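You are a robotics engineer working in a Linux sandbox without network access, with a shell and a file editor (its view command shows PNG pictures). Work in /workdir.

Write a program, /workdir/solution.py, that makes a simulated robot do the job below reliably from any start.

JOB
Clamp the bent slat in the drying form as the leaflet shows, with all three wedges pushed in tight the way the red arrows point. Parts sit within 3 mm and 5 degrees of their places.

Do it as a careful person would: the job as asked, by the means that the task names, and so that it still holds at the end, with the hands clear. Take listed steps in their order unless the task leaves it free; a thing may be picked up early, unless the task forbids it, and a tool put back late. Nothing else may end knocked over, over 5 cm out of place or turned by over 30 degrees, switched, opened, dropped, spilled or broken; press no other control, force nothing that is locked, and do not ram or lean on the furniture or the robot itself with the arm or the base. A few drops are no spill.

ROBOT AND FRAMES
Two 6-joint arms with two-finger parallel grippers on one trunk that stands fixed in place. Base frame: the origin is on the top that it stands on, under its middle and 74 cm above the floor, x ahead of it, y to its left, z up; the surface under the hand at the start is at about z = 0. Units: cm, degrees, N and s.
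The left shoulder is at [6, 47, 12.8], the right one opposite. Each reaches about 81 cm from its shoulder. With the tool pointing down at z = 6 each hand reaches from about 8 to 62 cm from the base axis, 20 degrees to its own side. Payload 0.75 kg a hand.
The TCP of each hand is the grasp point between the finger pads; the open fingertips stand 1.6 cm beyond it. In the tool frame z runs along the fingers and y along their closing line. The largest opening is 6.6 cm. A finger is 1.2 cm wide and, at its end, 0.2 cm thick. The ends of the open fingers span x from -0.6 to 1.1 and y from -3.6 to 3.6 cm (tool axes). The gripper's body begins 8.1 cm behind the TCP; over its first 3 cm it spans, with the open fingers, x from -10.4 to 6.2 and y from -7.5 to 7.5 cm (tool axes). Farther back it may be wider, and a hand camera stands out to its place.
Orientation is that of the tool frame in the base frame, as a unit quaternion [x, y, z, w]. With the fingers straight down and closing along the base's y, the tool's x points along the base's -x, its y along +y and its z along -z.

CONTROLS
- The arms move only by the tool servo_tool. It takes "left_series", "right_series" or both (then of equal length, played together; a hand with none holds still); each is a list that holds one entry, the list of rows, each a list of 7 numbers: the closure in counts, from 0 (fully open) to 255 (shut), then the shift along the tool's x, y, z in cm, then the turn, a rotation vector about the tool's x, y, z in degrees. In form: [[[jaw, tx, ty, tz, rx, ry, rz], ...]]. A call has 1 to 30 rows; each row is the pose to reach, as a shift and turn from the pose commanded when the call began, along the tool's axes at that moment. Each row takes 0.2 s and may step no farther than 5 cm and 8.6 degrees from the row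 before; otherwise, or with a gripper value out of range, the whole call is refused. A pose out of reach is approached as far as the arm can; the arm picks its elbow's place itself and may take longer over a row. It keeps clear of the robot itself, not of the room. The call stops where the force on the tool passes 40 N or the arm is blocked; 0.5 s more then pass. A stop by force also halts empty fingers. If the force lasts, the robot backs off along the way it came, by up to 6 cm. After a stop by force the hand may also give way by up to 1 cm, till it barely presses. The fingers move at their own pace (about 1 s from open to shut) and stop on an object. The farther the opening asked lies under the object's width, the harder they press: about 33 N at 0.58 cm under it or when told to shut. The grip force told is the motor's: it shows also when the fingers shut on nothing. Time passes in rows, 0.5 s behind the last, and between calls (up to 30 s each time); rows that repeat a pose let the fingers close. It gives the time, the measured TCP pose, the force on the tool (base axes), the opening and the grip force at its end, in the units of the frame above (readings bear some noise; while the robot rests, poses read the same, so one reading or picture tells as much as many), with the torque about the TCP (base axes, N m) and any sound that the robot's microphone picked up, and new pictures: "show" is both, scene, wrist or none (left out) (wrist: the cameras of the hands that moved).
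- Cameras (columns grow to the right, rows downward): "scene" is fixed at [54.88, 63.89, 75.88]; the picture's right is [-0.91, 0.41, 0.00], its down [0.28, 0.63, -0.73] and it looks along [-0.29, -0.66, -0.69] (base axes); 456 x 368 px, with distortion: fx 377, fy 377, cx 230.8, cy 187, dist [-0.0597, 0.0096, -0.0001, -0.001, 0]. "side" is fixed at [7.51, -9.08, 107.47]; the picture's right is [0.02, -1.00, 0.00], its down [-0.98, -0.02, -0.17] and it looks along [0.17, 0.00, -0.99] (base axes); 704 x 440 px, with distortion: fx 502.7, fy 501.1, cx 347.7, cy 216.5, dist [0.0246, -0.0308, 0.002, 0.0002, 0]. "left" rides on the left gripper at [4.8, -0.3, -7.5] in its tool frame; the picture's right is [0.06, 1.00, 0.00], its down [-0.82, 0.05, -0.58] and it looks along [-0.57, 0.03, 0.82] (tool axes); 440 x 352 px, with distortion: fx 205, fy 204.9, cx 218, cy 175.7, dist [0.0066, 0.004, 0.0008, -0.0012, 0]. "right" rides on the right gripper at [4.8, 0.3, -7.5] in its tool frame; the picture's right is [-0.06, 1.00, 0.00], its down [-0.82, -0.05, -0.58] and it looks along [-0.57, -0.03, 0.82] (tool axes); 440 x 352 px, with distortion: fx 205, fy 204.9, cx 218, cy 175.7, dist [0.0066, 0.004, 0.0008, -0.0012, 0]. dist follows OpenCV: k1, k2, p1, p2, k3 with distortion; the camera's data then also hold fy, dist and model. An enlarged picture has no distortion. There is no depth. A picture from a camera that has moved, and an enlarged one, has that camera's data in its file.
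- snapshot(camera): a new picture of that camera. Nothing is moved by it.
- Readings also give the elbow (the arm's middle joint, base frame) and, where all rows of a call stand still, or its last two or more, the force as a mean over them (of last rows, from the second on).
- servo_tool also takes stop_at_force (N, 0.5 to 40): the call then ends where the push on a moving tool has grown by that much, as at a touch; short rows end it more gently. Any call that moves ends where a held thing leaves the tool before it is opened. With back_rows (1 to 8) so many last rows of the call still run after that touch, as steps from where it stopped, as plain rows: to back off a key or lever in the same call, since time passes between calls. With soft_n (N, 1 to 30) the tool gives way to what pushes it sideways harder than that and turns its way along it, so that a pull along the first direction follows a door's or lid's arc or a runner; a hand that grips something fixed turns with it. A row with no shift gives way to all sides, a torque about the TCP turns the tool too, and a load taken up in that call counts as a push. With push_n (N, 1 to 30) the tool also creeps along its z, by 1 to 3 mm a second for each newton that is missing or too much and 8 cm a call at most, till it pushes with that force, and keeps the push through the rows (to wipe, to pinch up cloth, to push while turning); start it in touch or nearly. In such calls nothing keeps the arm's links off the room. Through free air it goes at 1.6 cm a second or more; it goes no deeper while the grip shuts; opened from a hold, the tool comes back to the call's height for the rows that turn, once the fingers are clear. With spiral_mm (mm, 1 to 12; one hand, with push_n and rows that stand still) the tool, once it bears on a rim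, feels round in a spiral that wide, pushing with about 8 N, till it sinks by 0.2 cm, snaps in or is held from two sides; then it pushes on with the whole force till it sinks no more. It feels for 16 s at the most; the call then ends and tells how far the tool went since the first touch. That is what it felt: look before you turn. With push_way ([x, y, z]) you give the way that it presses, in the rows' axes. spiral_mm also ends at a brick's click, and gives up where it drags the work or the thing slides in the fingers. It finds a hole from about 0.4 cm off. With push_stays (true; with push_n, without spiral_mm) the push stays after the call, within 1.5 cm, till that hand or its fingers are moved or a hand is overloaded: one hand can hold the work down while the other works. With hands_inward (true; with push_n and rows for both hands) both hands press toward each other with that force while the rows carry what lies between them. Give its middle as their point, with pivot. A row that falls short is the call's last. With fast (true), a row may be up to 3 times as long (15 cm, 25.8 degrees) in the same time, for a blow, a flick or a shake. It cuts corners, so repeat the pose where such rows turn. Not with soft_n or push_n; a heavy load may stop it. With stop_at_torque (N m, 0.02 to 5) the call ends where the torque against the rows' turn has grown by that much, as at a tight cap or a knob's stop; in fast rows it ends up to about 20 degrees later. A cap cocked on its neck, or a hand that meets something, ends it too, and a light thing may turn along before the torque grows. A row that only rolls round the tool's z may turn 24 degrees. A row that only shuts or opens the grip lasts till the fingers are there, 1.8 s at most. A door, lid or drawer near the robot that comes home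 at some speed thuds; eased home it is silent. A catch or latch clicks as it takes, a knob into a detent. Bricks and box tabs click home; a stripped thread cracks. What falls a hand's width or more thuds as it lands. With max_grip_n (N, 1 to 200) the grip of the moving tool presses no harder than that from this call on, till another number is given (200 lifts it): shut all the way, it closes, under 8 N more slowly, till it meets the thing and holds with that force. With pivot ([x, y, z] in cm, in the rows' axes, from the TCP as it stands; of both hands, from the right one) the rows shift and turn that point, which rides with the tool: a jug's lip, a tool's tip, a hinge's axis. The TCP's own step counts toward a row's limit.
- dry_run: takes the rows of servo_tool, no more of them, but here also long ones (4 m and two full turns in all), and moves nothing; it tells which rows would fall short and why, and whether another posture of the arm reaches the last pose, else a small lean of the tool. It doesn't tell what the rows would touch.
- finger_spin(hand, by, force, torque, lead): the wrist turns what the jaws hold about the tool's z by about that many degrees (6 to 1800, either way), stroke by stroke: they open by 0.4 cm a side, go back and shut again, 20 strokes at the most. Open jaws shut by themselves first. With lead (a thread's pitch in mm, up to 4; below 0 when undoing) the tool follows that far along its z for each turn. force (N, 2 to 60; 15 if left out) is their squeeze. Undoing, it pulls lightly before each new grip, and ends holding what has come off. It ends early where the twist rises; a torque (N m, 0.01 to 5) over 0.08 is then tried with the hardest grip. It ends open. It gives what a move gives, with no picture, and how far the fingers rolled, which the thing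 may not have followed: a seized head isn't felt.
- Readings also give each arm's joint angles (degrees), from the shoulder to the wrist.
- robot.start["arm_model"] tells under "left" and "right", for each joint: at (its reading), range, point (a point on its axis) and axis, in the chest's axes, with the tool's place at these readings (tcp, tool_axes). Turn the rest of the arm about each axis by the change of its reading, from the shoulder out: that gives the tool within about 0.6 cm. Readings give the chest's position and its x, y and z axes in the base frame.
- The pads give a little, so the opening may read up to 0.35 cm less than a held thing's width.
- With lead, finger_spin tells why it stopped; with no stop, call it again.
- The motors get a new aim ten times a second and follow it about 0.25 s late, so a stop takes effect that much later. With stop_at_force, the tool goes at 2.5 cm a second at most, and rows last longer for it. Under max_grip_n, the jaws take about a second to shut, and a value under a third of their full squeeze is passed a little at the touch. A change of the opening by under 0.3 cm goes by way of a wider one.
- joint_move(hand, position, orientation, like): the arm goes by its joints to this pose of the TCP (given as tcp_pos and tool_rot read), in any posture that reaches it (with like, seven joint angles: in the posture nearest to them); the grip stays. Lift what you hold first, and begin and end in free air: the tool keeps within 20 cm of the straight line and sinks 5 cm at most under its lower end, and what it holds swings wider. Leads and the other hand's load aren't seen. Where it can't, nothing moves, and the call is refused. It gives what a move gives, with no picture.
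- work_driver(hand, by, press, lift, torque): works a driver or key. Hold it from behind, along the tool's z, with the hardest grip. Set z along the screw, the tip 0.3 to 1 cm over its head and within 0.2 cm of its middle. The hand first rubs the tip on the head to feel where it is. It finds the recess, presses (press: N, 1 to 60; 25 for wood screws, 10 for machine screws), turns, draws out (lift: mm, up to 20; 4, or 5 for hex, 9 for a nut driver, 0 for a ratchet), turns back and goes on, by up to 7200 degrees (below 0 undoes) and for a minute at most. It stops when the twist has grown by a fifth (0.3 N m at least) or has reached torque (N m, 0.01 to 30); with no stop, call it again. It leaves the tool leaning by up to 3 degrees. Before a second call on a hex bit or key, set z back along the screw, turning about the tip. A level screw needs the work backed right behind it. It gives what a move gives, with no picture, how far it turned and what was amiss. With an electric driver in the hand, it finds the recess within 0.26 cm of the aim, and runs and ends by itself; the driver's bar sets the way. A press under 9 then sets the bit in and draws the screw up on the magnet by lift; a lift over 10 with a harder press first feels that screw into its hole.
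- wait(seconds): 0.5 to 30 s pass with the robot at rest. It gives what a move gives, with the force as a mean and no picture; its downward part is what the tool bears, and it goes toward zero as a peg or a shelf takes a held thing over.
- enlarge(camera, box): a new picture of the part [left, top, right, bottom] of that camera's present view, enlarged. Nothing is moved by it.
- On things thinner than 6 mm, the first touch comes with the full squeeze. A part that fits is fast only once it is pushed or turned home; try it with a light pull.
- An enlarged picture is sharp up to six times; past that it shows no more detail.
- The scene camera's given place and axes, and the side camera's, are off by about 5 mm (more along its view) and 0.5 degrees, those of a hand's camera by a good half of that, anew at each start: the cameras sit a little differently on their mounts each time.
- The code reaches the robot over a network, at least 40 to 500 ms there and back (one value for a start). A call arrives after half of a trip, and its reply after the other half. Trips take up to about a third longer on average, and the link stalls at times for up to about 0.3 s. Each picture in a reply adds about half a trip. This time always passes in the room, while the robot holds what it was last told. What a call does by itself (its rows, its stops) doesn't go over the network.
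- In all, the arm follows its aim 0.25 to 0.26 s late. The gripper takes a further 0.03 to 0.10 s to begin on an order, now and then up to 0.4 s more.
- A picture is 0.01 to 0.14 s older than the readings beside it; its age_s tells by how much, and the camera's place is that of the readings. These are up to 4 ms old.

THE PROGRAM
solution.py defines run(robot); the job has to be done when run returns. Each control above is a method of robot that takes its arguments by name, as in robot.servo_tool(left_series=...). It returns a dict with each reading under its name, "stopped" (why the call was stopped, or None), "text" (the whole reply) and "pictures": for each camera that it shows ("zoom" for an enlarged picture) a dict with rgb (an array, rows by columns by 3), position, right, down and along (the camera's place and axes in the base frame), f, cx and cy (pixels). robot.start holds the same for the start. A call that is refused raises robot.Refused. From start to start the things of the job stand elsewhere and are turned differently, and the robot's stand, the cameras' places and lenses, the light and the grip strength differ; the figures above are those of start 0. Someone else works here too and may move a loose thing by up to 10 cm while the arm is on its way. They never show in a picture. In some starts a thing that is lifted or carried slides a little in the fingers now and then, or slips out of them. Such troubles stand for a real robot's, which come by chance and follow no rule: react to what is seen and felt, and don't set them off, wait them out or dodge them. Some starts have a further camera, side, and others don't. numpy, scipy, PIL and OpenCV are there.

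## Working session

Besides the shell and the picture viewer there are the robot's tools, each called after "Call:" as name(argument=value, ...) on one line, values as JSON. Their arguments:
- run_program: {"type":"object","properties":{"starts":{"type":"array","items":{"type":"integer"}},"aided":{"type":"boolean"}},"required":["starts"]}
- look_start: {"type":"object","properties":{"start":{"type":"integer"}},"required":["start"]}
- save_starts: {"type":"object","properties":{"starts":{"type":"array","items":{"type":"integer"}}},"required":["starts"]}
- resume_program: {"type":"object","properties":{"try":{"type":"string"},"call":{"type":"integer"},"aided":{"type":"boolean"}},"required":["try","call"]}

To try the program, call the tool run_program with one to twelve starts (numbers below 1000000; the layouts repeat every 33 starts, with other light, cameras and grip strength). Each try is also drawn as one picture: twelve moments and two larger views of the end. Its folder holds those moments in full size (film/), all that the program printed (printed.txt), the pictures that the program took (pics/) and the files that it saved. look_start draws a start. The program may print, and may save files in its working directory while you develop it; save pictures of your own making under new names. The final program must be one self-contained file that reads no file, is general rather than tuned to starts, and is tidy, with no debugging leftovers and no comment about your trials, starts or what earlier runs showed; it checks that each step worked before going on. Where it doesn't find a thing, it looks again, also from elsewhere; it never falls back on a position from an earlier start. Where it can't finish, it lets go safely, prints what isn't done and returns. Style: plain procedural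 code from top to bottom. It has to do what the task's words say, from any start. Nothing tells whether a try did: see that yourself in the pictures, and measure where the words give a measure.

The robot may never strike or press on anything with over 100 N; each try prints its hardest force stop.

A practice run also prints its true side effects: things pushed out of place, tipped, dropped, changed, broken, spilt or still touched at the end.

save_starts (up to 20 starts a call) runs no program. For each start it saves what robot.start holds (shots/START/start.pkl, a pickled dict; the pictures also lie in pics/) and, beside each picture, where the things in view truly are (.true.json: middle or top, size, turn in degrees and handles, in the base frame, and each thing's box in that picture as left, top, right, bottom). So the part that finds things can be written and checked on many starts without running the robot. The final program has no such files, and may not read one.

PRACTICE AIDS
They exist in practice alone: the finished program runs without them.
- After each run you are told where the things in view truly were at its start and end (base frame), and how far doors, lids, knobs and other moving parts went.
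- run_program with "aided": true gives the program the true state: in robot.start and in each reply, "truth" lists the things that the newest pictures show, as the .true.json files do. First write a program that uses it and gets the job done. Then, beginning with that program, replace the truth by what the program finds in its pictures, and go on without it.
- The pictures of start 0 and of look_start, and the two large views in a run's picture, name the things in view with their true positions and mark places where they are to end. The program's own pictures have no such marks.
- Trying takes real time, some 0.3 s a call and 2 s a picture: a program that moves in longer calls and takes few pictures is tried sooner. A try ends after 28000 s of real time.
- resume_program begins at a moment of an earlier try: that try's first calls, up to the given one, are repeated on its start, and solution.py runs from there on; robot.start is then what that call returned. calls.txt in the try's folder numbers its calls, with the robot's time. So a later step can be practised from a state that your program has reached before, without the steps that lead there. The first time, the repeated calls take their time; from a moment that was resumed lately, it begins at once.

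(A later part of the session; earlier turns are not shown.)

```bash
cd /workdir && cat src/40_finding.py
```

```text
# ---------------------------------------------------------------- finding the parts
# Each material's looks against the table: share, then mean and spread of brightness, saturation and redness.

COLOURS = {
    "table": [(0.88, 0.01, 0, 0, 0.12, 0.04, 0.02), (0.07, -0.25, -0.25, -0.01, 0.7, 0.13, 0.03),
              (0.05, -0.5, 0.05, 0, 0.4, 0.07, 0.03)],
    "form": [(0.6, 0.28, -0.09, -0.06, 0.19, 0.04, 0.02), (0.25, 0.51, -0.1, -0.11, 0.24, 0.09, 0.03),
             (0.15, -0.52, 0.19, -0.06, 0.5, 0.19, 0.13)],
    "wedge": [(0.37, -0.3, 0.57, 0.23, 0.35, 0.13, 0.045), (0.35, 0.23, 0.33, 0.21, 0.15, 0.09, 0.035),
              (0.13, 0.3, 0.05, 0.1, 0.3, 0.14, 0.04), (0.15, -1.35, 0.82, 0.22, 0.45, 0.17, 0.06)],
    "dog": [(0.5, -0.58, 0.49, 0.05, 0.25, 0.1, 0.035), (0.25, -0.25, 0.2, 0.08, 0.25, 0.13, 0.035),
            (0.25, -1.17, 0.55, 0.04, 0.38, 0.14, 0.05)],
    "slat": [(0.38, -0.85, 0.93, -0.28, 0.26, 0.1, 0.05), (0.38, 0.24, 0.3, -0.22, 0.15, 0.17, 0.06),
             (0.24, -0.47, 0.67, -0.2, 0.28, 0.12, 0.07)],
    "block": [(0.52, 0.49, -0.23, -0.07, 0.14, 0.1, 0.05), (0.18, -0.64, 0.36, -0.14, 0.2, 0.09, 0.03),
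              (0.17, -0.28, 0.15, -0.11, 0.18, 0.08, 0.025), (0.13, 0.15, -0.07, -0.07, 0.17, 0.07, 0.03)],
    "stand": [(0.6, 0.55, 0.06, -0.15, 0.16, 0.09, 0.04), (0.34, -0.07, 0.2, -0.15, 0.25, 0.09, 0.05),
              (0.06, -0.84, 0.61, -0.25, 0.25, 0.15, 0.1)],
}
BANDS = ("slat", "block")
NEEDED = {"stand": 1, "slat": 1, "block": 1, "wedge": 3, "dog": 3}

# The ways in which a part can rest: its axes, how usual that is, and by how many degrees its tilt is open.
RESTS = {
    "stand": [(np.eye(3), 1, 0.3)],
    "slat": [(np.eye(3), 1, 0.3), (rot_y(90), 0.8, 0.6), (rot_y(-90), 0.8, 0.6)],
    "block": [(np.eye(3), 1, 0.3), (rot_y(90), 0.8, 0.6), (rot_y(-90), 0.8, 0.6)],
    "wedge": [(np.eye(3), 1, 0.3), (rot_y(WEDGE_ANGLE) @ rot_x(90), 0.85, 1), (rot_y(-90), 0.8, 1)],
    "dog": [(np.eye(3), 1, 0.3), (rot_y(90), 1, 1.5), (rot_y(180), 0.85, 0.3), (rot_y(35), 0.88, 8),
            (rot_y(62), 0.88, 8), (rot_y(118), 0.8, 8)],
}
# A part that has fallen against something may lean any way.
BAND_LEANINGS = [([rot_x(pitch) @ rot_y(roll + more) for pitch in (-12, 0, 12) for more in (-25, 0, 25)], 1, 4)
                 for roll in (0, 90, -90)]
LEANINGS = {
    "slat": BAND_LEANINGS,
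    "block": BAND_LEANINGS,
    "wedge": [([rot_y(pitch) @ rot_x(roll + more) for pitch in (-55, -25, 0, 25, 55) for more in (-15, 15)], 1, 8)
              for roll in (-60, 0, 60)],
    "dog": [([rot_y(tilt + more) for more in (-25, 0, 25)], 1, 8) for tilt in (45, 135)],
}
ANCHORS = {
    "stand": [[x, 0, 0] for x in (-6, -3, 0, 3, 6)],
    "slat": np.c_[arc(30.6, 30.6, 24, 12), np.zeros(13)],
    "block": np.c_[arc(32.2, 32.2, 24, 12), np.zeros(13)],
    "wedge": [[x, 0, 0] for x in (-2, -0.7, 0.7, 2)],
    "dog": [[0, 0, z] for z in (-2.4, -0.8, 0.8, 2.4)],
}


def pixel_rays(view, step):
    """The camera's place, and rays of unit depth through the middles of squares of pixels."""
    rows, columns = (np.arange(size // step) * step + (step - 1) / 2 for size in view["mask"].shape)
    flat = (np.dstack(np.meshgrid(columns, rows)) - view["centre"]) / view["focal"]
    camera = camera_pose(view)
    return camera[:3, 3], np.dstack([flat, np.ones(flat.shape[:2])]) @ camera[:3, :3].T


def depth_map(view, things, step):
    """Depth of the given things for each square of pixels; zero where the fingers hide the scene."""
    eye, rays = pixel_rays(view, step)
    depth = np.min([first_hit(thing, eye, rays.reshape(-1, 3)) for thing in things], axis=0).reshape(rays.shape[:2])
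    return np.where(view["mask"][step // 2::step, step // 2::step][:len(depth), :depth.shape[1]] > 0, 0, np.minimum(depth, 500))


def fixtures():
    return [thing for thing in obstacles() if thing["kind"] in ("form", "leaflet")]


def against_table(view):
    """Features less those of the table nearby, which takes out the light's colour and its fall-off."""
    eye, rays = pixel_rays(view, 8)
    spots = eye - rays * eye[2] / np.minimum(rays[..., 2:], -1e-3)
    table = (depth_map(view, fixtures(), 8) == 500) & (abs(spots[..., :2] - [28, 0]) < [32, 58]).all(2)
    coarse = view["features"][4::8, 4::8][:len(rays), :rays.shape[1]]
    samples = WORLD["table_colours"][view["hand"]]
    if table.mean() > 0.15 or not samples:
        samples.append(np.median(coarse[table], axis=0))
    usual = np.median(samples, axis=0)
    weight = np.float32(table * np.exp(-norm((coarse - usual) / [1.0, 0.09, 0.09], axis=2) ** 2))[..., None]
    sums = cv2.GaussianBlur(np.dstack([coarse * weight, weight]), (0, 0), view["focal"][0] / 50)
    local = np.float32((sums[..., :3] + 0.003 * usual) / (sums[..., 3:] + 0.003))
    return view["features"] - cv2.resize(local, view["mask"].shape[::-1])


def likeness(view):
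    """For each kind of part, how much each pixel looks like it (from -1 to 1), and the fixtures' depth."""
    if "likeness" not in view:
        light, red, yellow = np.moveaxis(against_table(view), 2, 0)
        colour = (light, red + yellow, red - yellow)
        density = {name: sum(share / np.prod(numbers[3:]) * np.exp(-0.5 * sum(
            ((channel - mean) / spread) ** 2 for channel, mean, spread in zip(colour, numbers[:3], numbers[3:])))
            for share, *numbers in swatches).astype(np.float32) for name, swatches in COLOURS.items()}
        form, view["depth"] = (cv2.resize(np.float32(depth_map(view, things, 3)), light.shape[::-1], interpolation=cv2.INTER_NEAREST)
                               for things in (fixtures()[:1], fixtures()))
        behind = np.where(form < 500, density["form"], density["table"]) + np.where(view["depth"] < form, 60, 0.5)
        parts = sum(density[kind] for kind in NEEDED)
        rivals = {kind: behind + 0.15 * (parts - density[kind]) for kind in NEEDED}
        view["likeness"] = {kind: np.float32((density[kind] - rivals[kind]) / (density[kind] + rivals[kind] + 2))
                            for kind in NEEDED}
    return view["likeness"]


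def evidence(views, kind, known, around, radius):
    """Per view: the camera, and a picture of likeness and free depth from which the known parts are taken out."""
    layers = []
    for view in views:
        to_camera = inv(camera_pose(view))
        spot = apply(to_camera, around)
        slant = (np.array(view["mask"].shape[::-1]) / 2 + 10) / view["focal"]
        if (abs(spot[:2]) - slant * spot[2] < radius * np.hypot(1, slant)).all():
            layer = np.dstack([likeness(view)[kind], view["depth"]])
            for thing in known:
                blank_out(layer, view, to_camera, thing)
            layers.append((view, to_camera, layer))
    return layers


def blank_out(layer, view, to_camera, thing):
    for outline, bottom, top in SHAPES[thing["kind"]]["solids"]:
        pieces = [outline[[k, k + 1, -k - 2, -k - 1]] for k in range(len(outline) // 2 - 1)]
        for piece in pieces if thing["kind"] in BANDS else [outline]:
            points = apply(to_camera @ thing["pose"], [[*corner, z] for corner in piece for z in (bottom, top)])
            if points[:, 2].min() > 1:
                hull = cv2.convexHull(np.int32(np.round(project(view, points))))
                cv2.fillConvexPoly(layer, hull, (-0.3, 500))
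                cv2.polylines(layer, [hull], True, (-0.3, 500), 3)


def rate_poses(layers, kind, poses, thinning=1):
    """For each pose, the likeness summed over the part's outline in all views, and the area seen."""
    skin = SHAPES[kind]["skin"][::thinning].astype(np.float32)
    merit, area = np.zeros(len(poses)), np.zeros(len(poses))
    for view, to_camera, layer in layers:
        placed = np.float32(to_camera @ poses)
        axes = placed[:, :3, :3].transpose(0, 2, 1)
        points = skin[:, :3] @ axes + placed[:, None, :3, 3]
        facing = np.maximum(-np.einsum("nmk,nmk->nm", skin[:, 3:6] @ axes, points), 0) / norm(points, axis=2)
        found = sample(layer, project(view, points))
        weight = facing * skin[:, 6] * thinning * (found[..., 1] > points[..., 2] - 0.5) * (points[..., 2] > 2)
        merit, area = merit + (weight * found[..., 0]).sum(1), area + weight.sum(1)
    return merit, area


def support_height(points):
    x, y, _ = np.moveaxis(apply(inv(form_pose()), points), -1, 0)
    former = (np.hypot(x - ARC_CENTRE, y) < 29.7) & (abs(y) < 13.3) & (x < 8)
    return WORLD["calibration"][2] + np.where(former, 6.0, np.where((abs(x) < 8.6) & (abs(y) < 17.6), BOARD_TOP, 0))


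def set_down(kind, poses):
    """The poses, lowered or raised till the part rests on the table or the form."""
    edges = SHAPES[kind]["edges"]
    points = edges[::len(edges) // 120 + 1, :3] @ poses[:, :3, :3].transpose(0, 2, 1) + poses[:, None, :3, 3]
    poses = poses.copy()
    poses[:, 2, 3] += (support_height(points) - points[..., 2]).max(1)
    return poses


def likely_spots(layers, around, radius, count):
    """Places over which the views agree best that there is something of the right colour."""
    xs, ys = (np.arange(max(middle - radius, low), min(middle + radius, high), 0.6)
              for middle, low, high in zip(around, (-8, -72), (70, 60)))
    grid = np.dstack([*np.meshgrid(xs, ys), np.zeros((len(ys), len(xs)))])
    grid[..., 2] = support_height(grid)
    merit = []
    for height in (1.2, 2.6, 4.4):
        total, seen = 0, 0.7
        for view, to_camera, layer in layers:
            points = apply(to_camera, grid + [0, 0, height])
            found = sample(layer, project(view, points))
            visible = (found[..., 1] > points[..., 2]) & (points[..., 2] > 2)
            total, seen = total + visible * found[..., 0], seen + visible
        merit.append(total / seen)
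    merit = np.tensordot([1, 0.5, 0.3], np.maximum(np.minimum.accumulate(merit) + 0.3, 0), 1)
    merit = cv2.GaussianBlur(merit, (0, 0), 1.2) - 1.3 * cv2.GaussianBlur(merit, (0, 0), 6)
    spots = []
    while len(spots) < count and merit.max() > 0.05:
        spots.append(grid.reshape(-1, 3)[merit.argmax()])
        merit[norm(grid - spots[-1], axis=2) < 3.5] = 0
    return spots


def along_arc(angle, radius=31.4):
    """Slides a slat or block along its own curve."""
    return shift(radius, 0, 0) @ pose(rot_z(angle)) @ shift(-radius, 0, 0)


def best_rest(layers, kind, spot, rests):
    """The resting pose near a spot that explains the views best."""
    random, results = np.random.default_rng(0), []
    for axes, usual, loose in rests:
        turns = [rot_z(yaw) @ tilt for yaw in range(0, 360, 12 if kind in BANDS else 20) for tilt in np.reshape(axes, (-1, 3, 3))]
        poses = set_down(kind, np.array([pose(turn, spot - turn @ anchor) for turn in turns for anchor in ANCHORS[kind]]))
        merit, _ = rate_poses(layers, kind, poses, 3)
        if results and merit.max() < 0.25 * max(result[0] for result in results):
            continue
        poses, leaning = poses[np.argsort(-merit)[:8]], loose > 3
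        spread = [0.5, 0.5, 0, 0, 0, 3] if kind in BANDS else [1, 1, 0, 0, 0, 15]
        spread += leaning * np.array([0, 0, 0.5, 1.8 * loose, 1.8 * loose, 0])
        for size in np.repeat((0.9, 0.6, 0.35, 0.2), 3 if leaning else 1):
            tried = [pose(rot_vec(step[3:]) @ parent[:3, :3], parent[:3, 3] + step[:3])
                     for step, parent in zip(random.normal(size=(56, 6)) * size * spread, itertools.cycle(poses))]
            if kind in BANDS:
                tried = [placed @ along_arc(6 * size * random.normal()) for placed in tried]
            tried = np.r_[poses, tried]
            poses = set_down(kind, tried)
            if leaning:
                poses[:, 2, 3] = np.maximum(poses[:, 2, 3], tried[:, 2, 3])
            merit, area = rate_poses(layers, kind, poses)
            order = np.argsort(-merit)[:5]
            poses = poses[order]
        results.append((merit[order[0]] * usual, area[order[0]], poses[0], loose))
    merit, area, found, loose = max(results, key=lambda result: result[0])
    return {"kind": kind, "pose": found, "loose": loose, "merit": merit, "area": area}


def measure(views, thing, spread, reach):
    """A thing's pose fitted to its edges, and the share of them found; spread is by the base's axes."""
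    start = thing["pose"]

    def moved(numbers):
        return pose(rot_vec(numbers[3:]) @ start[:3, :3], start[:3, 3] + numbers[:3])

    cameras = {id(view): inv(camera_pose(view)) for view in views}
    others = [other for other in obstacles([thing]) if other["kind"] != thing["kind"] or
              norm(other["pose"][:3, 3] - start[:3, 3]) > 2]
    numbers, _, share, found = fit_edges(views, thing["kind"], SHAPES[thing["kind"]]["edges"],
                                         lambda trial, view: cameras[id(view)] @ moved(trial), np.zeros(6),
                                         np.diag(np.square(spread)), reach, others)
    return moved(numbers), share * min(1, found / 20)


def views_showing(views, spot, count):
    """The views that show a spot from nearest, those that have it out of the picture or behind a finger last."""
    def rank(view):
        seen = apply(inv(camera_pose(view)), [spot])
        return norm(seen) + 15 * (sample(255 - view["mask"], project(view, seen))[0] < 255)

    return sorted(views, key=rank)[:count]


def examine(views, kind, spot, known, rests):
    """The part of a kind that best fits the views at a spot, either way round, with a trust from 0 to 1."""
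    size = np.ptp(SHAPES[kind]["edges"][:, :3], axis=0).max()
    layers = evidence(views, kind, known, spot, size)
    thing = best_rest(layers, kind, spot, rests)
    clarity = thing["merit"] / (thing["area"] + 0.4 * size ** 1.5)
    if clarity < 0.1:
        return {**thing, "trust": 0}
    nearest = views_showing([view for view, _, _ in layers], spot, 5)
    starts = [thing["pose"]]
    if kind == "wedge" or kind in ("dog", "slat") and abs(thing["pose"][2, 2]) < 0.2:
        starts.append(pose(rot_z(180) @ thing["pose"][:3, :3], thing["pose"][:3, 3]))
    if kind in BANDS:
        starts += [thing["pose"] @ along_arc(angle) for angle in (-1.6, 1.6)]
    if kind == "dog" and abs(thing["pose"][2, 2]) > 0.99:
        starts.append(thing["pose"] @ pose(rot_y(180)))
    if kind == "dog":
        starts += [seat for seat in (form_pose() @ place_of(kind, k) for k in range(3)) if norm(seat[:2, 3] - spot[:2]) < 2.5]
    spread = [0.4, 0.4, 0.4 if thing["loose"] > 3 else 0.1, thing["loose"], thing["loose"], 5]
    fits = [measure(nearest, {"kind": kind, "pose": start}, spread, 0.5) for start in starts]
    merits, _ = rate_poses(layers, kind, np.array([fit[0] for fit in fits]))
    found, share = fits[np.argmax([fit[1] + merit / thing["merit"] + 0.04 * fit[0][2, 2] for fit, merit in zip(fits, merits)])]
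    return {"kind": kind, "pose": found, "loose": thing["loose"], "trust": clarity ** 0.5 * share}


def edge_strength(views, grid):
    """For twelve directions, how clearly the views show an edge that runs that way at each point of a level grid."""
    total, seen = 0, 0.5
    for view in views:
        pixels = project(view, apply(inv(camera_pose(view)), grid))
        clear = sample(cv2.erode(255 - view["mask"], np.ones((7, 7), np.uint8), borderValue=0), pixels) == 255
        down, along = np.gradient(sample(view["features"], pixels) * np.float32([1, 2, 2]), axis=(0, 1))
        steps = np.array([norm(down * np.cos(angle) - along * np.sin(angle), axis=2) for angle in np.radians(range(0, 180, 15))])
        total, seen = total + clear * np.clip((steps - 2 * np.roll(steps, 6, 0)) / 0.04, 0, 1), seen + clear
    return np.float32([cv2.GaussianBlur(layer, (0, 0), 0.8) for layer in total / seen])


def block_on_board(views, known):
    """The block standing on the board, whose colour it shares: found by the outline of its top alone."""
    views = views_showing(views, form_pose()[:3, 3], 5)
    cell, xs, ys = 0.2, np.arange(-130, 130), np.arange(-175, 175)
    grid = apply(form_pose(), np.dstack([*np.meshgrid(xs * cell, ys * cell), np.full((len(ys), len(xs)), BOARD_TOP + BLOCK_HEIGHT)]))
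    taken = np.min([distance_to(thing, grid.reshape(-1, 3) - [0, 0, 1.5], 0.1) for thing in fixtures() + known], axis=0) < -0.25
    strength = edge_strength(views, grid) - taken.reshape(grid.shape[:2])
    outline = prism_edges(band_outline(BLOCK_RADII, 1), None, 0, 0.8)
    guesses = []
    for yaw in range(0, 360, 2):
        corners = np.int32(np.round(outline[:, :3] @ rot_z(yaw).T / cell))[:, :2] + 80
        ways = np.int32(np.round((bearing(outline[:, 3:5].T) + yaw) / 15)) % 12
        merit = sum(strength[way, y:y + len(ys) - 160, x:x + len(xs) - 160] for way, (x, y) in zip(ways, corners))
        row, column = np.unravel_index(merit.argmax(), merit.shape)
        guesses.append((merit.max(), pose(rot_z(yaw + WORLD["calibration"][3]), grid[row + 80, column + 80] - [0, 0, BLOCK_HEIGHT / 2])))
    fits = [measure(views, {"kind": "block", "pose": placed}, [0.4, 0.4, 0.1, 0.4, 0.4, 2], 0.5)
            for _, placed in sorted(guesses, key=lambda guess: -guess[0])[:8]]
    fits = [(found, share * all(distance_to(thing, apply(found, ANCHORS["block"])).min() > 0.3 for thing in fixtures() + known))
            for found, share in fits]
    found, share = max(fits, key=lambda fit: fit[1])
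    return {"kind": "block", "pose": found, "loose": 0.4, "trust": 2.5 * (share - 0.6)}


def search(views, kind, count, around=(30, -5, 0), radius=75, known=(), leaning=False):
    """Up to count parts of a kind that the views show within a radius, the surest first."""
    known, found = [thing for thing in known if thing["kind"] in NEEDED], []
    if kind == "block" and distance_to(fixtures()[0], np.array([around]), radius)[0] < radius:
        found = [thing for thing in [block_on_board(views, known)] if thing["trust"] > 0.3]
    layers = evidence(views, kind, known, around, radius)
    for spot in likely_spots(layers, around, radius, 2 * count + 4) if layers else ():
        if all(distance_to(thing, spot[None] + [0, 0, 1.2])[0] > 1.5 for thing in found if thing["trust"] > 0.4):
            others = known + [other for other in found if other["trust"] > 0.4]
            thing = examine(views, kind, spot, others, RESTS[kind])
            if leaning and 0 < thing["trust"] < 0.7:
                leant = examine(views, kind, spot, others, LEANINGS[kind])
                thing = leant if leant["trust"] > 1.15 * thing["trust"] else thing
            twins = [other for other in found if norm(other["pose"][:3, 3] - thing["pose"][:3, 3]) < 2.2]
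            if thing["trust"] > max([0.15] + [twin["trust"] for twin in twins]):
                found = [other for other in found if not any(other is twin for twin in twins)] + [thing]
        if sum(thing["trust"] > 0.55 for thing in found) >= count:
            break
    return sorted(found, key=lambda thing: -thing["trust"])[:count]


def find_leaflet(views):
    """The leaflet's easel behind the form: where the sheet's pale rim stands out most."""
    skin = SHAPES["leaflet"]["skin"]
    inner, outer = skin[skin[:, 6] > 0, :3], skin[skin[:, 6] < 0, :3]
    pale = [np.dstack([cv2.GaussianBlur(view["features"] @ np.float32([1, -1, -1]), (0, 0), 1.5),
                       np.float32(view["mask"] == 0)]) for view in views]
    best = np.array([17, 0, 0])
    for spans, steps in (((12, 20, 15), (1.0, 1.3, 3)), ((1, 2, 3), (0.25, 0.4, 0.75))):
        tried = best + np.array(list(itertools.product(*(np.arange(-span, span + 0.01, step) for span, step in zip(spans, steps)))))
        poses = np.array([form_pose() @ pose(rot_z(yaw) @ rot_x(90), (x, y, 0)) for x, y, yaw in tried])
        merit = np.zeros(len(poses))
        for view, image in zip(views, pale):
            placed = np.float32(inv(camera_pose(view)) @ poses)
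            a, b = (sample(image, project(view, np.float32(rim) @ placed[:, :3, :3].transpose(0, 2, 1) + placed[:, None, :3, 3]))
                    for rim in (inner, outer))
            merit += (np.clip(a[..., 0] - b[..., 0], -0.3, 0.6) * (a[..., 1] * b[..., 1] > 0.99)).sum(1)
        best = tried[merit.argmax()]
    return {"kind": "leaflet", "pose": poses[merit.argmax()]}
```

```bash
cd /workdir && cat src/50_planning.py src/60_handling.py
```

```text
# ---------------------------------------------------------------- choosing grips and postures
# A grip is the tool's pose in the part's frame, with the part's width between the fingers.

def make_grip(axes, tip, width, cost=0.0):
    return {"pose": pose(axes, np.array(tip) - axes @ FINGERTIP), "width": width, "cost": cost}


def dog_grip(tilt):
    """Grips that have the camera look along the dog cost more, since they show little of it and hide the hole."""
    axes = pointing_down(0, tilt)
    tip = axes[:, 2] * 0.6 + [0, 0, 1.7 if abs(tilt) < 60 else 0.9]
    return make_grip(axes, tip, 2 * DOG_RADIUS, 4 * np.exp(-((tilt - 25) / 22) ** 2))


def top_grips(yaws, tilts, tip, width):
    return [make_grip(pointing_down(yaw, tilt), tip, width) for yaw in yaws for tilt in tilts]


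def band_grips(radii, height, crown, depth):
    """Grips across the thickness of a band that stands, and across the height of one that lies."""
    grips = top_grips((90, 270), range(-35, 36, 7), (0, 0, height / 2 - depth), np.ptp(radii))
    for side, yaw, tilt, angle in itertools.product((1, -1), (90, 270), (-18, 0, 18), (0, 7, -7, 14, -14)):
        lower = crown * (angle / ARC_HALF_ANGLE) ** 2
        grip = make_grip(rot_y(90 * side) @ pointing_down(yaw, tilt), (-side * (np.ptp(radii) / 2 - 0.2), 0, -lower / 2),
                         height - lower + 0.2, abs(angle) / 2)
        grips.append({**grip, "pose": along_arc(angle, np.mean(radii)) @ grip["pose"]})
    return grips


GRIPS = {
    "slat": band_grips(SLAT_RADII, SLAT_HEIGHT, SLAT_CROWN, 3.2),
    "block": band_grips(BLOCK_RADII, BLOCK_HEIGHT, 0, 2.1),
    "wedge": top_grips((0, 180), range(-48, 49, 8), (-1.7, 0, WEDGE_HEIGHT / 2 - 0.95), 2.12)
    + [make_grip(axes, axes[:, 2] * 0.25 - [1.5, 0, 0], WEDGE_HEIGHT)
       for axes in (rot_x(-90) @ pointing_down(yaw, tilt) for yaw in (0, 180) for tilt in range(-48, 49, 16))],
    "dog": [dog_grip(side * tilt) for tilt in (12, 24, 36, 45, 54, 70, 90, 110, 135) for side in (1, -1)] + [dog_grip(0), dog_grip(180)],
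}
RAISING_ROLL = {"slat": 61, "block": 52}
BENCH_HALF_WIDTH = 51
SYMMETRIES = {"slat": [np.eye(4)], "block": [np.eye(4)], "wedge": [np.eye(4), pose(rot_x(180))],
              "dog": [pose(rot_z(angle)) for angle in range(0, 360, 15)]}


def above(tool, height, back=0.0):
    return shift(0, 0, height) @ tool @ shift(0, 0, -back)


def clearing_height(kind, placed, tool):
    """How far the tool must rise for its fingertips to clear the part that they grip."""
    top = apply(placed, SHAPES[kind]["edges"][:, :3])[:, 2].max()
    return min(top - apply(tool, FINGERTIP)[2] + 1.0, 5.5)


def posture_cost(hand, tool):
    """Grows near the joints' limits, at long reach, near the arm's foot or the other arm, and near failed poses."""
    margin = joint_margin(hand, tool)
    foot = norm(apply(tool, HAND_CORE) - SHOULDER[hand] + [0, 0, 9.7], axis=1).min() - 15
    if margin < 2 or foot < -0.3:
        return np.inf
    reach = norm(apply(tool, [0, 0, -HAND_LENGTH]) - SHOULDER[hand])
    crowding = max(0, 28 - norm(tool[:2, 3] - parking_pose(OTHER[hand])[:2, 3]))
    failed = sum(side == hand and norm(untwist(inv(other) @ tool) / [9, 9, 9, 25, 25, 25]) < 1 for side, other in WORLD["shunned"])
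    return (0.12 * max(0, 14 - margin) + (max(0, reach - 49) / 6.5) ** 2 + 4 * max(0, 1.6 - foot) ** 2 + 0.5 * crowding
            + 9 * failed)


def room_cost(hand, tool, width, things, handled=()):
    """Grows as the fingers come near other things, or the rest of the arm near anything."""
    balls = arm_balls(hand, tool, width)
    fingers = balls_clearance(balls[balls[:, 3] == 0], things)
    body = balls_clearance(balls[balls[:, 3] > 0], [*things, *handled])
    return np.inf if fingers < 0.03 or body < 0.7 else 5 * max(0, 0.6 - fingers) + 1.2 * max(0, 2.5 - body)


def stances(kind, placed, things, margins, only=None, rolled=False):
    """For each hand and grip, the best way to hold a part at a pose: cost, tool pose, part's pose and opening."""
    best, part = {}, {"kind": kind, "pose": placed}
    for hand, (number, grip) in itertools.product(SHOULDER, enumerate(GRIPS[kind])):
        options = []
        for twin in (placed @ symmetry for symmetry in SYMMETRIES[kind]) if only is None or (hand, number) in only else ():
            tool = twin @ grip["pose"]
            if rolled or abs(tool[2, 1]) < 0.15 and tool[2, 2] < -0.55:
                cost = posture_cost(hand, tool) + 7 * (1 + tool[2, 2]) + grip["cost"] / 2
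                if cost < np.inf:
                    high = above(tool, clearing_height(kind, placed, tool), 4)
                    options.append((cost + 0.5 * posture_cost(hand, high), tool, twin, high))
        for cost, tool, twin, high in sorted(options, key=lambda option: option[0]):
            if cost >= best.get((hand, number), [np.inf])[0]:
                break
            for extra, margin in enumerate(margins):
                width = min(grip["width"] + margin, FULL_OPENING)
                total = cost + 1.5 * extra + room_cost(hand, tool, width, things, [part])
                if total < best.get((hand, number), [np.inf])[0] and room_cost(hand, high, width, things) < np.inf:
                    best[hand, number] = (total, tool, twin, width)
    return best


def pair_up(picks, puts):
    """The cheapest hand and grip that serve both to pick a part up and to put it down."""
    plans = [{"cost": picks[key][0] + puts[key][0], "hand": key[0], "grip": key[1], "from": picks[key][2],
              "opening": picks[key][3], "to": puts[key][2]} for key in picks if key in puts]
    return min(plans, key=lambda plan: plan["cost"], default={"cost": np.inf})


def free_spots(thing, count):
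    """Open places on the table to set a part down on, within easy reach of an arm."""
    size = 16 if thing["kind"] in BANDS else 7
    spots = np.array([[x, y, 3.0] for x in range(12, 50, 3) for y in range(-48, 49, 3)])
    feet = np.min([norm(spots[:, :2] - shoulder[:2], axis=1) for shoulder in SHOULDER.values()], axis=0)
    bounds = [feet - 11, norm(spots[:, :2], axis=1) - 6, BENCH_HALF_WIDTH - abs(spots[:, 1] - form_pose()[1, 3])]
    room = np.min([distance_to(other, spots, 20) for other in obstacles([thing])] + bounds, axis=0)
    merit = np.minimum(room - size, 3) - 0.04 * norm(spots - thing["pose"][:3, 3], axis=1) - 0.1 * abs(feet - 33)
    merit[room < size - 2.5] = -np.inf
    chosen = []
    while len(chosen) < count and merit.max() > -np.inf:
        chosen.append(spots[merit.argmax()])
        merit[norm(spots - chosen[-1], axis=1) < 13] = -np.inf
    return chosen


def interim_poses(thing):
    """Stable poses in which a part may be set down to be gripped anew."""
    kind, upright = thing["kind"], thing["pose"][2, 2] > 0.97
    rests = [np.eye(3)] if upright else {"dog": [rot_y(90)], "wedge": [np.eye(3), rot_y(-90)]}.get(kind, [])
    for spot, axes in itertools.product(free_spots(thing, 4), rests):
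        for yaw in range(0, 360, 360 if kind == "dog" and upright else 45):
            yield set_down(kind, pose(rot_z(yaw) @ axes, spot)[None])[0]


def stood_up(kind, placed):
    """The upright pose that a band leaning past its tipping point falls into."""
    return set_down(kind, pose(rot_z(bearing(placed[:3, 1]) - 90), placed[:3, 3])[None])[0]


def plan_raising(thing, picks, things):
    """How to take a band that lies on its side to an open place, rolled so far that it tips upright when let go."""
    kind, plans = thing["kind"], [{"cost": np.inf}]
    lean = rot_y(-np.sign(thing["pose"][2, 0]) * (90 - RAISING_ROLL[kind]))
    for spot, yaw in itertools.product(free_spots(thing, 5), range(0, 360, 20)):
        leaning = set_down(kind, pose(rot_z(yaw) @ lean, spot)[None])[0]
        room = min(distance_to(other, apply(leaning, SHAPES[kind]["edges"][::6, :3])).min() for other in things)
        if room > 1.5:
            plan = pair_up(picks, stances(kind, above(leaning, 1.5), things, (0,), picks, True))
            plans.append({**plan, "cost": plan["cost"] + max(0, 5 - room), "to": leaning, "final": False})
    return min(plans, key=lambda plan: plan["cost"])


def plan_carry(thing, goal, by_way=True):
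    """How to bring a part to its goal; where one grip won't do it well, the plan leads to an interim pose."""
    kind, things = thing["kind"], obstacles([thing])
    picks, puts = stances(kind, thing["pose"], things, (1.6, 0.7)), stances(kind, goal, things, (0.7,))
    if not puts:
        raise Trouble(f"no hand has room to put the {kind} in its place")
    if kind in BANDS and abs(thing["pose"][2, 2]) < 0.5 and by_way:
        return plan_raising(thing, picks, things)
    plan = {**pair_up(picks, puts), "final": True}
    if plan["cost"] > 14 and by_way and picks:
        for interim in interim_poses(thing):
            holds = stances(kind, interim, things, (1.6,), {*picks, *puts})
            first, second = pair_up(picks, holds), pair_up(holds, puts)
            if first["cost"] + second["cost"] + 6 < plan["cost"]:
                plan = {**first, "cost": first["cost"] + second["cost"] + 6, "final": False}
    return plan


def plan_push(thing, spot, direction, length, hands):
    """Hand and tool pose with the shut fingertips leading at a spot, to push along a level direction."""
    things, options = obstacles([thing]), []
    for hand, (yaw, lead), more, lean in itertools.product(hands, ((180, 16), (0, 25), (90, 29), (270, 29)), (0, 8), (0, -15, 15, -30, 30)):
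        axes = rot_z(bearing(direction)) @ rot_x(lean) @ rot_y(-lead - more) @ pointing_down(yaw)
        front = {180: [0.86, 0, 0], 0: [-0.12, 0, 0], 90: [0.37, -0.15, 0], 270: [0.37, 0.15, 0]}[yaw]
        tool = pose(axes, spot - axes @ (np.array(front) + [0, 0, FINGERTIP[2]]))
        stroke = [shift(direction * reach) @ tool for reach in np.linspace(-0.6, length, 2 + int(abs(length) / 4))]
        cost = sum(posture_cost(hand, end) for end in (stroke[0], stroke[-1], above(stroke[0], 5))) / 2 + 7 * (1 + tool[2, 2])
        options.append((cost + 0.004 * abs(way_state(hand, tool)[3] - way_state(hand, tool_pose(hand))[3])
                        + 1.5 * (hand != hands[0]), hand, tool, stroke))
    best = (np.inf, None, None)
    for cost, hand, tool, stroke in sorted(options, key=lambda option: option[0]):
        if cost < best[0]:
            cost += max(room_cost(hand, end, 0, things, [thing]) for end in stroke)
            best = min(best, (cost, hand, tool), key=lambda option: option[0])
    if best[0] == np.inf:
        raise Trouble(f"no hand has room to push the {thing['kind']}")
    return best[1:]


def plan_shove(thing):
    """Stance, direction and length of the shortest push that brings a hemmed-in part to where it can be gripped."""
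    things, placed, plans = obstacles([thing]), thing["pose"], []
    level = placed[:3, np.argmin(abs(placed[2, :3]))]
    for direction in (rot_z(bearing(level) + angle)[:, 0] for angle in range(0, 360, 90)):
        for length in range(2, 19, 2):
            if min(distance_to(other, corners_of(thing) + length * direction + [0, 0, 0.4]).min() for other in things) < -0.2:
                break
            holds = stances(thing["kind"], shift((length - 1.5) * direction) @ placed, things, (1.6,))
            if sum(hold[0] < 9 for hold in holds.values()) > 2:
                plans.append((length, direction))
                break
    for length, direction in sorted(plans, key=lambda plan: plan[0]):
        behind = placed[:3, 3] - 20 * direction
        spot = behind + direction * first_hit(thing, behind, direction[None])[0]
        try:
            return plan_push(thing, spot, direction, length, nearest_hands(spot)), direction, length
        except Trouble:
            continue
    raise Trouble(f"there is no way to grip the {thing['kind']} and bring it to its place")


def plan_look(points, distance, hands, unlike, skip, facing):
    """Hand and tool pose whose camera shows points from a distance, from another side than the poses unlike.

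    With facing, a bearing, it looks that way at a slant.
    """
    options, things, spot = [], obstacles(), (points.min(0) + points.max(0)) / 2
    yaws, tilts = (range(0, 360, 20), (-20, 0, 18)) if facing is None else (facing + np.array([-7, 0, 7]), (-24, -14, -4))
    for hand, yaw, tilt in itertools.product(hands, yaws, tilts):
        axes, view = pointing_down(yaw, tilt), WORLD["first_views"][hand]
        eye = spot - axes @ [-0.31, 0, 0.95] * distance
        tool = pose(axes, eye - axes @ CAMERA)
        cost = posture_cost(hand, tool) + 0.02 * abs(tilt - 8) + 2 * (hand != hands[0])
        if cost < np.inf:
            pixels = project(view, apply(inv(view["camera"]) @ view["tool"] @ inv(tool), points))
            cost += 10 * np.mean(sample(255 - view["mask"], pixels) < 255)
            cost += 0.004 * abs(way_state(hand, tool)[3] - way_state(hand, tool_pose(hand))[3])
            cost += sum(max(0, 5 - norm(untwist(inv(other) @ tool)[3:]) / 20) for other in unlike)
            options.append((cost, hand, tool, eye))
    best = (np.inf, None, None)
    for cost, hand, tool, eye in sorted(options, key=lambda option: option[0]):
        if cost < best[0] and balls_clearance(arm_balls(hand, tool, FULL_OPENING), things) > 2.5:
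            hits = np.min([first_hit(thing, eye, points - eye) for thing in obstacles(skip)], axis=0)
            best = min(best, (cost + 6 * np.mean(hits < 1 - 0.6 / distance), hand, tool), key=lambda option: option[0])
    if best[0] == np.inf:
        raise Trouble("no camera can be brought to look there")
    return best[1:]


# ---------------------------------------------------------------- keeping track of the parts

SURVEY = {"right": [(16, -20, 29, 70, 15), (18, -24, 29, 130, 5), (25, -33, 30, 30, 12), (24, -52, 30, -20, 10),
                    (38, -46, 30, 0, 0), (42, -32, 30, 0, 0), (38, -17, 29, 10, 0)],
          "left": [(36, 12, 29, -20, 0), (40, 32, 30, 0, 0), (24, 36, 30, -10, 10), (20, 18, 29, -50, 15)]}
LOOK_ALIKES = {"slat": [pose(rot_x(180)), along_arc(2.5), along_arc(-2.5)], "block": [along_arc(2.5), along_arc(-2.5)],
               "dog": [pose(rot_y(180)), shift(0, 0, 1.6), shift(0, 0, -1.6)],
               "wedge": [pose(rot_z(180)), shift(1.4, 0, 0), shift(-1.4, 0, 0)]}


def take_over(hand):
    """Gets the other arm out of this one's way."""
    park(OTHER[hand])


def nearest_hands(spot):
    return sorted(SHOULDER, key=lambda hand: norm(tool_pose(hand)[:2, 3] - spot[:2]))


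def patch_around(spot, radius):
    return np.c_[circle(spot[:2], radius, 8), np.full(8, spot[2])]


def look_at(points, distance, unlike=(), skip=(), facing=None):
    hand, tool = plan_look(points, distance, nearest_hands(points.mean(0)), unlike, skip, facing)
    take_over(hand)
    set_jaw(hand, FULL_OPENING)
    travel(hand, tool)
    return look(hand)


def survey(hand):
    take_over(hand)
    set_jaw(hand, FULL_OPENING)
    views = [look_from(hand, pose(pointing_down(yaw, tilt), position)) for *position, yaw, tilt in SURVEY[hand]]
    return [view for view in views if view]


def others_than(thing):
    return [other for other in WORLD["things"] if other is not thing and not any(other is held for held in WORLD["held"].values())]


def look_for(thing, radius=14, tries=3):
    """Seeks a part around where it was last known, from one side after another; tells whether it was found."""
    views, spot = [], thing["pose"][:3, 3] * [1, 1, 0]
    spot[2] = support_height(spot) + 1.5
    for _ in range(tries):
        views.append(look_at(patch_around(spot, radius / 2), 36 if thing["kind"] in BANDS else 29,
                             [view["tool"] for view in views], [thing]))
        found = search(views, thing["kind"], 1, spot, radius, others_than(thing), thing["kind"] in LEANINGS) if len(views) > 1 else []
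        if found and found[0]["trust"] > 0.36:
            thing.update(found[0])
            return True
    return False


def forget(thing):
    WORLD["things"] = [other for other in WORLD["things"] if other is not thing]


def missing_kinds():
    return [kind for kind, count in NEEDED.items() for _ in range(count - sum(thing["kind"] == kind for thing in WORLD["things"]))]


def take_stock(views):
    """Finds the parts that aren't known, with more looks at doubtful ones and for missing ones."""
    spots = [np.array([x, y, 2.0]) for x, y in ((50, -14), (52, -38), (20, -52), (8, -12), (32, -27), (48, 6), (14, 8),
                                                (12, -30), (36, -52), (42, 38), (20, 26), (34, -5))]
    while True:
        doubtful = []
        for kind in dict.fromkeys(missing_kinds()):
            found = search(views, kind, missing_kinds().count(kind), known=WORLD["things"])
            WORLD["things"] += found
            doubtful += [thing for thing in found if thing["trust"] < 0.36]
        for thing in doubtful:
            if not look_for(thing, 5, 2):
                forget(thing)
        missing = [kind for kind in missing_kinds() if kind != "stand"]
        if not missing or not spots:
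            return
        for spot in spots[:6]:
            try:
                views = views + [look_at(patch_around(spot, 5), 27)]
            except Trouble as trouble:
                print("a look was left out:", trouble)
        spots = spots[6:]


def find_again(thing):
    thing["lost"] = False
    if not look_for(thing):
        forget(thing)
        take_stock(survey("right") + survey("left"))


def lies_as_known(views, thing, reach, height_spread=0.15):
    """Refines a part's pose from near views, trying it end for end and slid along too; false where it isn't there."""
    spread = [0.5, 0.5, height_spread, thing["loose"], thing["loose"], 4]
    placed, share = measure(views, thing, spread, reach)
    if share < 0.85:
        other = max((measure(views, {**thing, "pose": thing["pose"] @ change}, spread, reach)
                     for change in LOOK_ALIKES[thing["kind"]]), key=lambda fit: fit[1])
        placed, share = other if other[1] > share + 0.15 else (placed, share)
    merit, area = rate_poses(evidence(views, thing["kind"], (), placed[:3, 3], 15), thing["kind"], placed[None])
    there = share > 0.75 or share > 0.55 and merit[0] > 0.05 * area[0]
    if there:
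        thing["pose"] = placed
    return there


def corners_of(thing):
    edges = SHAPES[thing["kind"]]["edges"]
    return apply(thing["pose"], edges[::len(edges) // 40, :3])


def with_close_up(view, *things):
    close = None if things[0]["kind"] in BANDS else look_closely(view, np.vstack([corners_of(thing) for thing in things]))
    return [close or view]


def align_on_form(view):
    """Sets a view's drift by the form that it shows, and gives it."""
    to_camera, form = inv(camera_pose(view)), form_pose()
    numbers, _, share, found = fit_edges(
        [view], "form", SHAPES["form"]["edges"], lambda trial, _: to_camera @ form @ twist(trial),
        np.zeros(6), np.diag(np.square([0.2, 0.2, 0.12, 0.2, 0.2, 0.3])), 0.45, WORLD["things"])
    if share > 0.72 and found > 25:
        view["drift"] = form @ twist(numbers) @ inv(form)
    return view["drift"]


# ---------------------------------------------------------------- picking up and putting down

def pick_up(thing, plan):
    """Grips and lifts a part; false where it turns out to lie otherwise than the plan assumes."""
    hand, grip, kind = plan["hand"], GRIPS[thing["kind"]][plan["grip"]], thing["kind"]
    twin, planned = inv(thing["pose"]) @ plan["from"], thing["pose"]
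    height = clearing_height(kind, planned, plan["from"] @ grip["pose"])
    take_over(hand)
    set_jaw(hand, FULL_OPENING if room_cost(hand, above(plan["from"] @ grip["pose"], height, 4), FULL_OPENING, obstacles()) < 1 else plan["opening"])
    travel(hand, above(plan["from"] @ grip["pose"], height, 4))
    if not lies_as_known(with_close_up(look(hand), thing), thing, 0.9):
        find_again(thing)
        return False
    change = untwist(inv(planned) @ thing["pose"])
    if norm(change[:3]) > 1.5 or norm(change[3:]) > 12:
        return False
    set_jaw(hand, plan["opening"])
    move(hand, above(thing["pose"] @ twin @ grip["pose"], height))
    if not lies_as_known(with_close_up(look(hand), thing), thing, 0.4):
        move(hand, above(tool_pose(hand), 4))
        find_again(thing)
        return False
    tool = thing["pose"] @ twin @ grip["pose"]
    settle(hand, above(tool, height), 0.15)
    if feel_down(hand, tool, 0, 0.8) > 0.55 or settle(hand, tool, 0.12, tries=3) > 0.5:
        WORLD["shunned"].append((hand, tool))
        raise Trouble(f"the fingers don't get round the {kind}")
    offset = untwist(inv(tool_pose(hand)) @ tool)
    set_jaw(hand, 0)
    thing["pose"] = thing["pose"] @ twin
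    thing["in_hand"] = twist(offset * [1, 0, 1, 0, 1, 0]) @ inv(grip["pose"])
    thing.update(width=grip["width"], came_from=thing["pose"])
    WORLD["held"][hand] = thing
    check_hold(hand)
    move(hand, above(tool_pose(hand), 3.5), 1.5)
    check_hold(hand)
    return True


def check_hold(hand):
    thing = WORLD["held"][hand]
    if not -0.75 < opening(hand) - thing["width"] < 0.5:
        raise Trouble(f"the {thing['kind']} isn't in the fingers as it should be")


def measure_in_hand(hand):
    """Sees how the part now sits in the fingers, where it may have slid down or swung; gives the view."""
    thing, view = WORLD["held"][hand], look(hand)
    check_hold(hand)
    start, tip = thing["in_hand"], shift(FINGERTIP)
    thing["pose"] = tool_pose(hand) @ start
    views, swing = with_close_up(view, thing), 6 if thing["kind"] in BANDS else 12
    fits = [fit_edges(views, thing["kind"], SHAPES[thing["kind"]]["edges"],
                      lambda trial, seen: tool_in_camera(seen, WORLD["calibration"]) @ tip @ twist(trial) @ inv(tip) @ start,
                      np.r_[-slide * view["tool"][2, :3], 0, angle, 0], np.diag(np.square([0.3, 0.06, 0.3, 2, 4, 2])), 0.45)
            for slide, angle in itertools.product((0, 0.6, 1.2, 1.8), swing * np.arange(-2, 3))]
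    numbers, _, share, found = max(fits, key=lambda fit: fit[2] * fit[3] ** 0.5 * (1 - 0.05 * norm(fit[0][:3])))
    if share < 0.68 or found < 15:
        raise Trouble(f"the {thing['kind']} can't be made out in the hand")
    thing["in_hand"] = tip @ twist(numbers) @ inv(tip) @ start
    thing["pose"] = tool_pose(hand) @ thing["in_hand"]
    return view


def tool_for(hand, placed):
    return placed @ inv(WORLD["held"][hand]["in_hand"])


def carry_over(hand, placed, height):
    """Brings the held part over a pose, and corrects for how it sits in the hand and how the form is seen."""
    travel(hand, above(tool_for(hand, placed), height))
    drift = align_on_form(measure_in_hand(hand))
    move(hand, above(tool_for(hand, drift @ placed), height))
    return drift


def lower(hand, placed, tolerance, point=(0, 0, 0), step=1.2):
    """Moves the held part to a pose in free air, exact to a tolerance at one of its points."""
    tool = tool_for(hand, placed)
    if move(hand, tool, step)["stopped"]:
        raise Trouble(f"the {WORLD['held'][hand]['kind']} met something on its way down")
    settle(hand, tool, tolerance, apply(WORLD["held"][hand]["in_hand"], point), 4)
    check_hold(hand)


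def sinks_to(hand, placed, beyond, allowed):
    """Lowers the held part by feel and tells whether it gets there; if it stops early, it may have slid in the hand."""
    if feel_down(hand, tool_for(hand, placed), beyond) < allowed:
        return True
    measure_in_hand(hand)
    return feel_down(hand, tool_for(hand, placed), beyond) < allowed


def touch_down(hand, placed, beyond=0.25):
    """Lowers the held part till it rests, which has to be about at this pose."""
    if not sinks_to(hand, placed, beyond, 0.9):
        raise Trouble(f"the {WORLD['held'][hand]['kind']} comes to rest too high")
    check_hold(hand)


def let_go(hand, placed):
    """Opens the fingers a little and draws them up and off; gives the part, now taken to be at that pose.

    From a leaning band they draw back first, since it rests on the lower finger.
    """
    thing, tool = WORLD["held"].pop(hand), tool_pose(hand)
    thing["pose"], thing["loose"] = placed, 1.0
    set_jaw(hand, thing["width"] + 0.7)
    if abs(tool[2, 1]) > 0.6:
        thing["pose"] = stood_up(thing["kind"], placed)
        move(hand, above(tool, 0.3, 6), 0.5, False)
        tool = tool_pose(hand)
    height = clearing_height(thing["kind"], placed, tool)
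    drive(hand, straight(tool, above(tool, height), 1.2) + straight(above(tool, height), above(tool, height, 4), 2))
    return thing


def put_down(hand, placed):
    """Stands the held part in an open place; gives the part."""
    aim = carry_over(hand, placed, 4.5) @ placed
    lower(hand, above(aim, 1.2), 0.12)
    touch_down(hand, aim)
    return let_go(hand, placed)


def withdraw(hand):
    """Raises a hand that is among the parts."""
    if tool_pose(hand)[2, 3] < 15:
        move(hand, above(tool_pose(hand), 6), 1.2, False)


def empty_hand(hand):
    """Puts back what a hand holds, by feel where its seat in the fingers can't be seen; gives that part."""
    thing = WORLD["held"][hand]
    if opening(hand) > 0.4:
        try:
            withdraw(hand)
            return put_down(hand, thing["came_from"])
        except Trouble as trouble:
            print("the part is put down by feel:", trouble)
    if opening(hand) > 0.4:
        withdraw(hand)
        travel(hand, above(tool_for(hand, thing["came_from"]), 6))
        feel_down(hand, tool_for(hand, thing["came_from"]), 0.25)
    return let_go(hand, tool_pose(hand) @ thing["in_hand"])


# ---------------------------------------------------------------- pushing

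def still_there(thing, stance):
    """A last look at a part from over the place where a push begins."""
    hand, tool = stance
    take_over(hand)
    set_jaw(hand, FULL_OPENING)
    travel(hand, above(tool, clearing_height(thing["kind"], thing["pose"], tool) + 2.5))
    view, seen = look(hand), dict(thing)
    align_on_form(view)
    return lies_as_known([view], seen, 0.5) and norm(seen["pose"][:3, 3] - thing["pose"][:3, 3]) < 0.6


def push(thing, stance, direction, start, end):
    """Pushes with shut fingertips from start to end along a direction, counted from the stance, or till the part
    bears; gives how far they got."""
    hand, tool = stance
    arm = WORLD["arms"][hand]
    behind = shift((start - 0.6) * direction) @ tool
    over = above(behind, clearing_height(thing["kind"], thing["pose"], behind))
    take_over(hand)
    set_jaw(hand, 0)
    travel(hand, over)
    settle(hand, over, 0.2)
    if feel_down(hand, behind, 0, 0.8) > 0.55 or settle(hand, behind, 0.15, tries=3) > 0.6:
        WORLD["shunned"].append((hand, tool))
        raise Trouble(f"the fingers don't get behind the {thing['kind']}")

    def reached():
        return (apply(tool_pose(hand), FINGERTIP) - apply(tool, FINGERTIP)) @ direction

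    for reach in np.arange(end - 0.55, start - 0.5, -0.7)[::-1]:
        move(hand, shift(reach * direction) @ tool, 0.4, False)
        if reached() < reach - 0.6:
            break
    strain = 0
    while reached() < end - 0.015 and strain < 0.6:
        before, step = reached(), np.clip(0.55 * (end - reached()), 0.025, 0.2)
        send(hand, [shift(step * direction) @ arm["command"]] * 2)
        strain += max(step - (reached() - before), 0.01)
    went = reached()
    thing["pose"] = shift(max(went - start, 0) * direction) @ thing["pose"]
    behind = shift((went - 0.6) * direction) @ tool
    move(hand, behind, 1.0, False)
    move(hand, above(behind, 6))
    return went


def shove_clear(thing):
    """Pushes a part that no grip fits round into the open, and finds it there."""
    stance, direction, length = plan_shove(thing)
    if still_there(thing, stance):
        push(thing, stance, direction, 0, length)
    find_again(thing)
```

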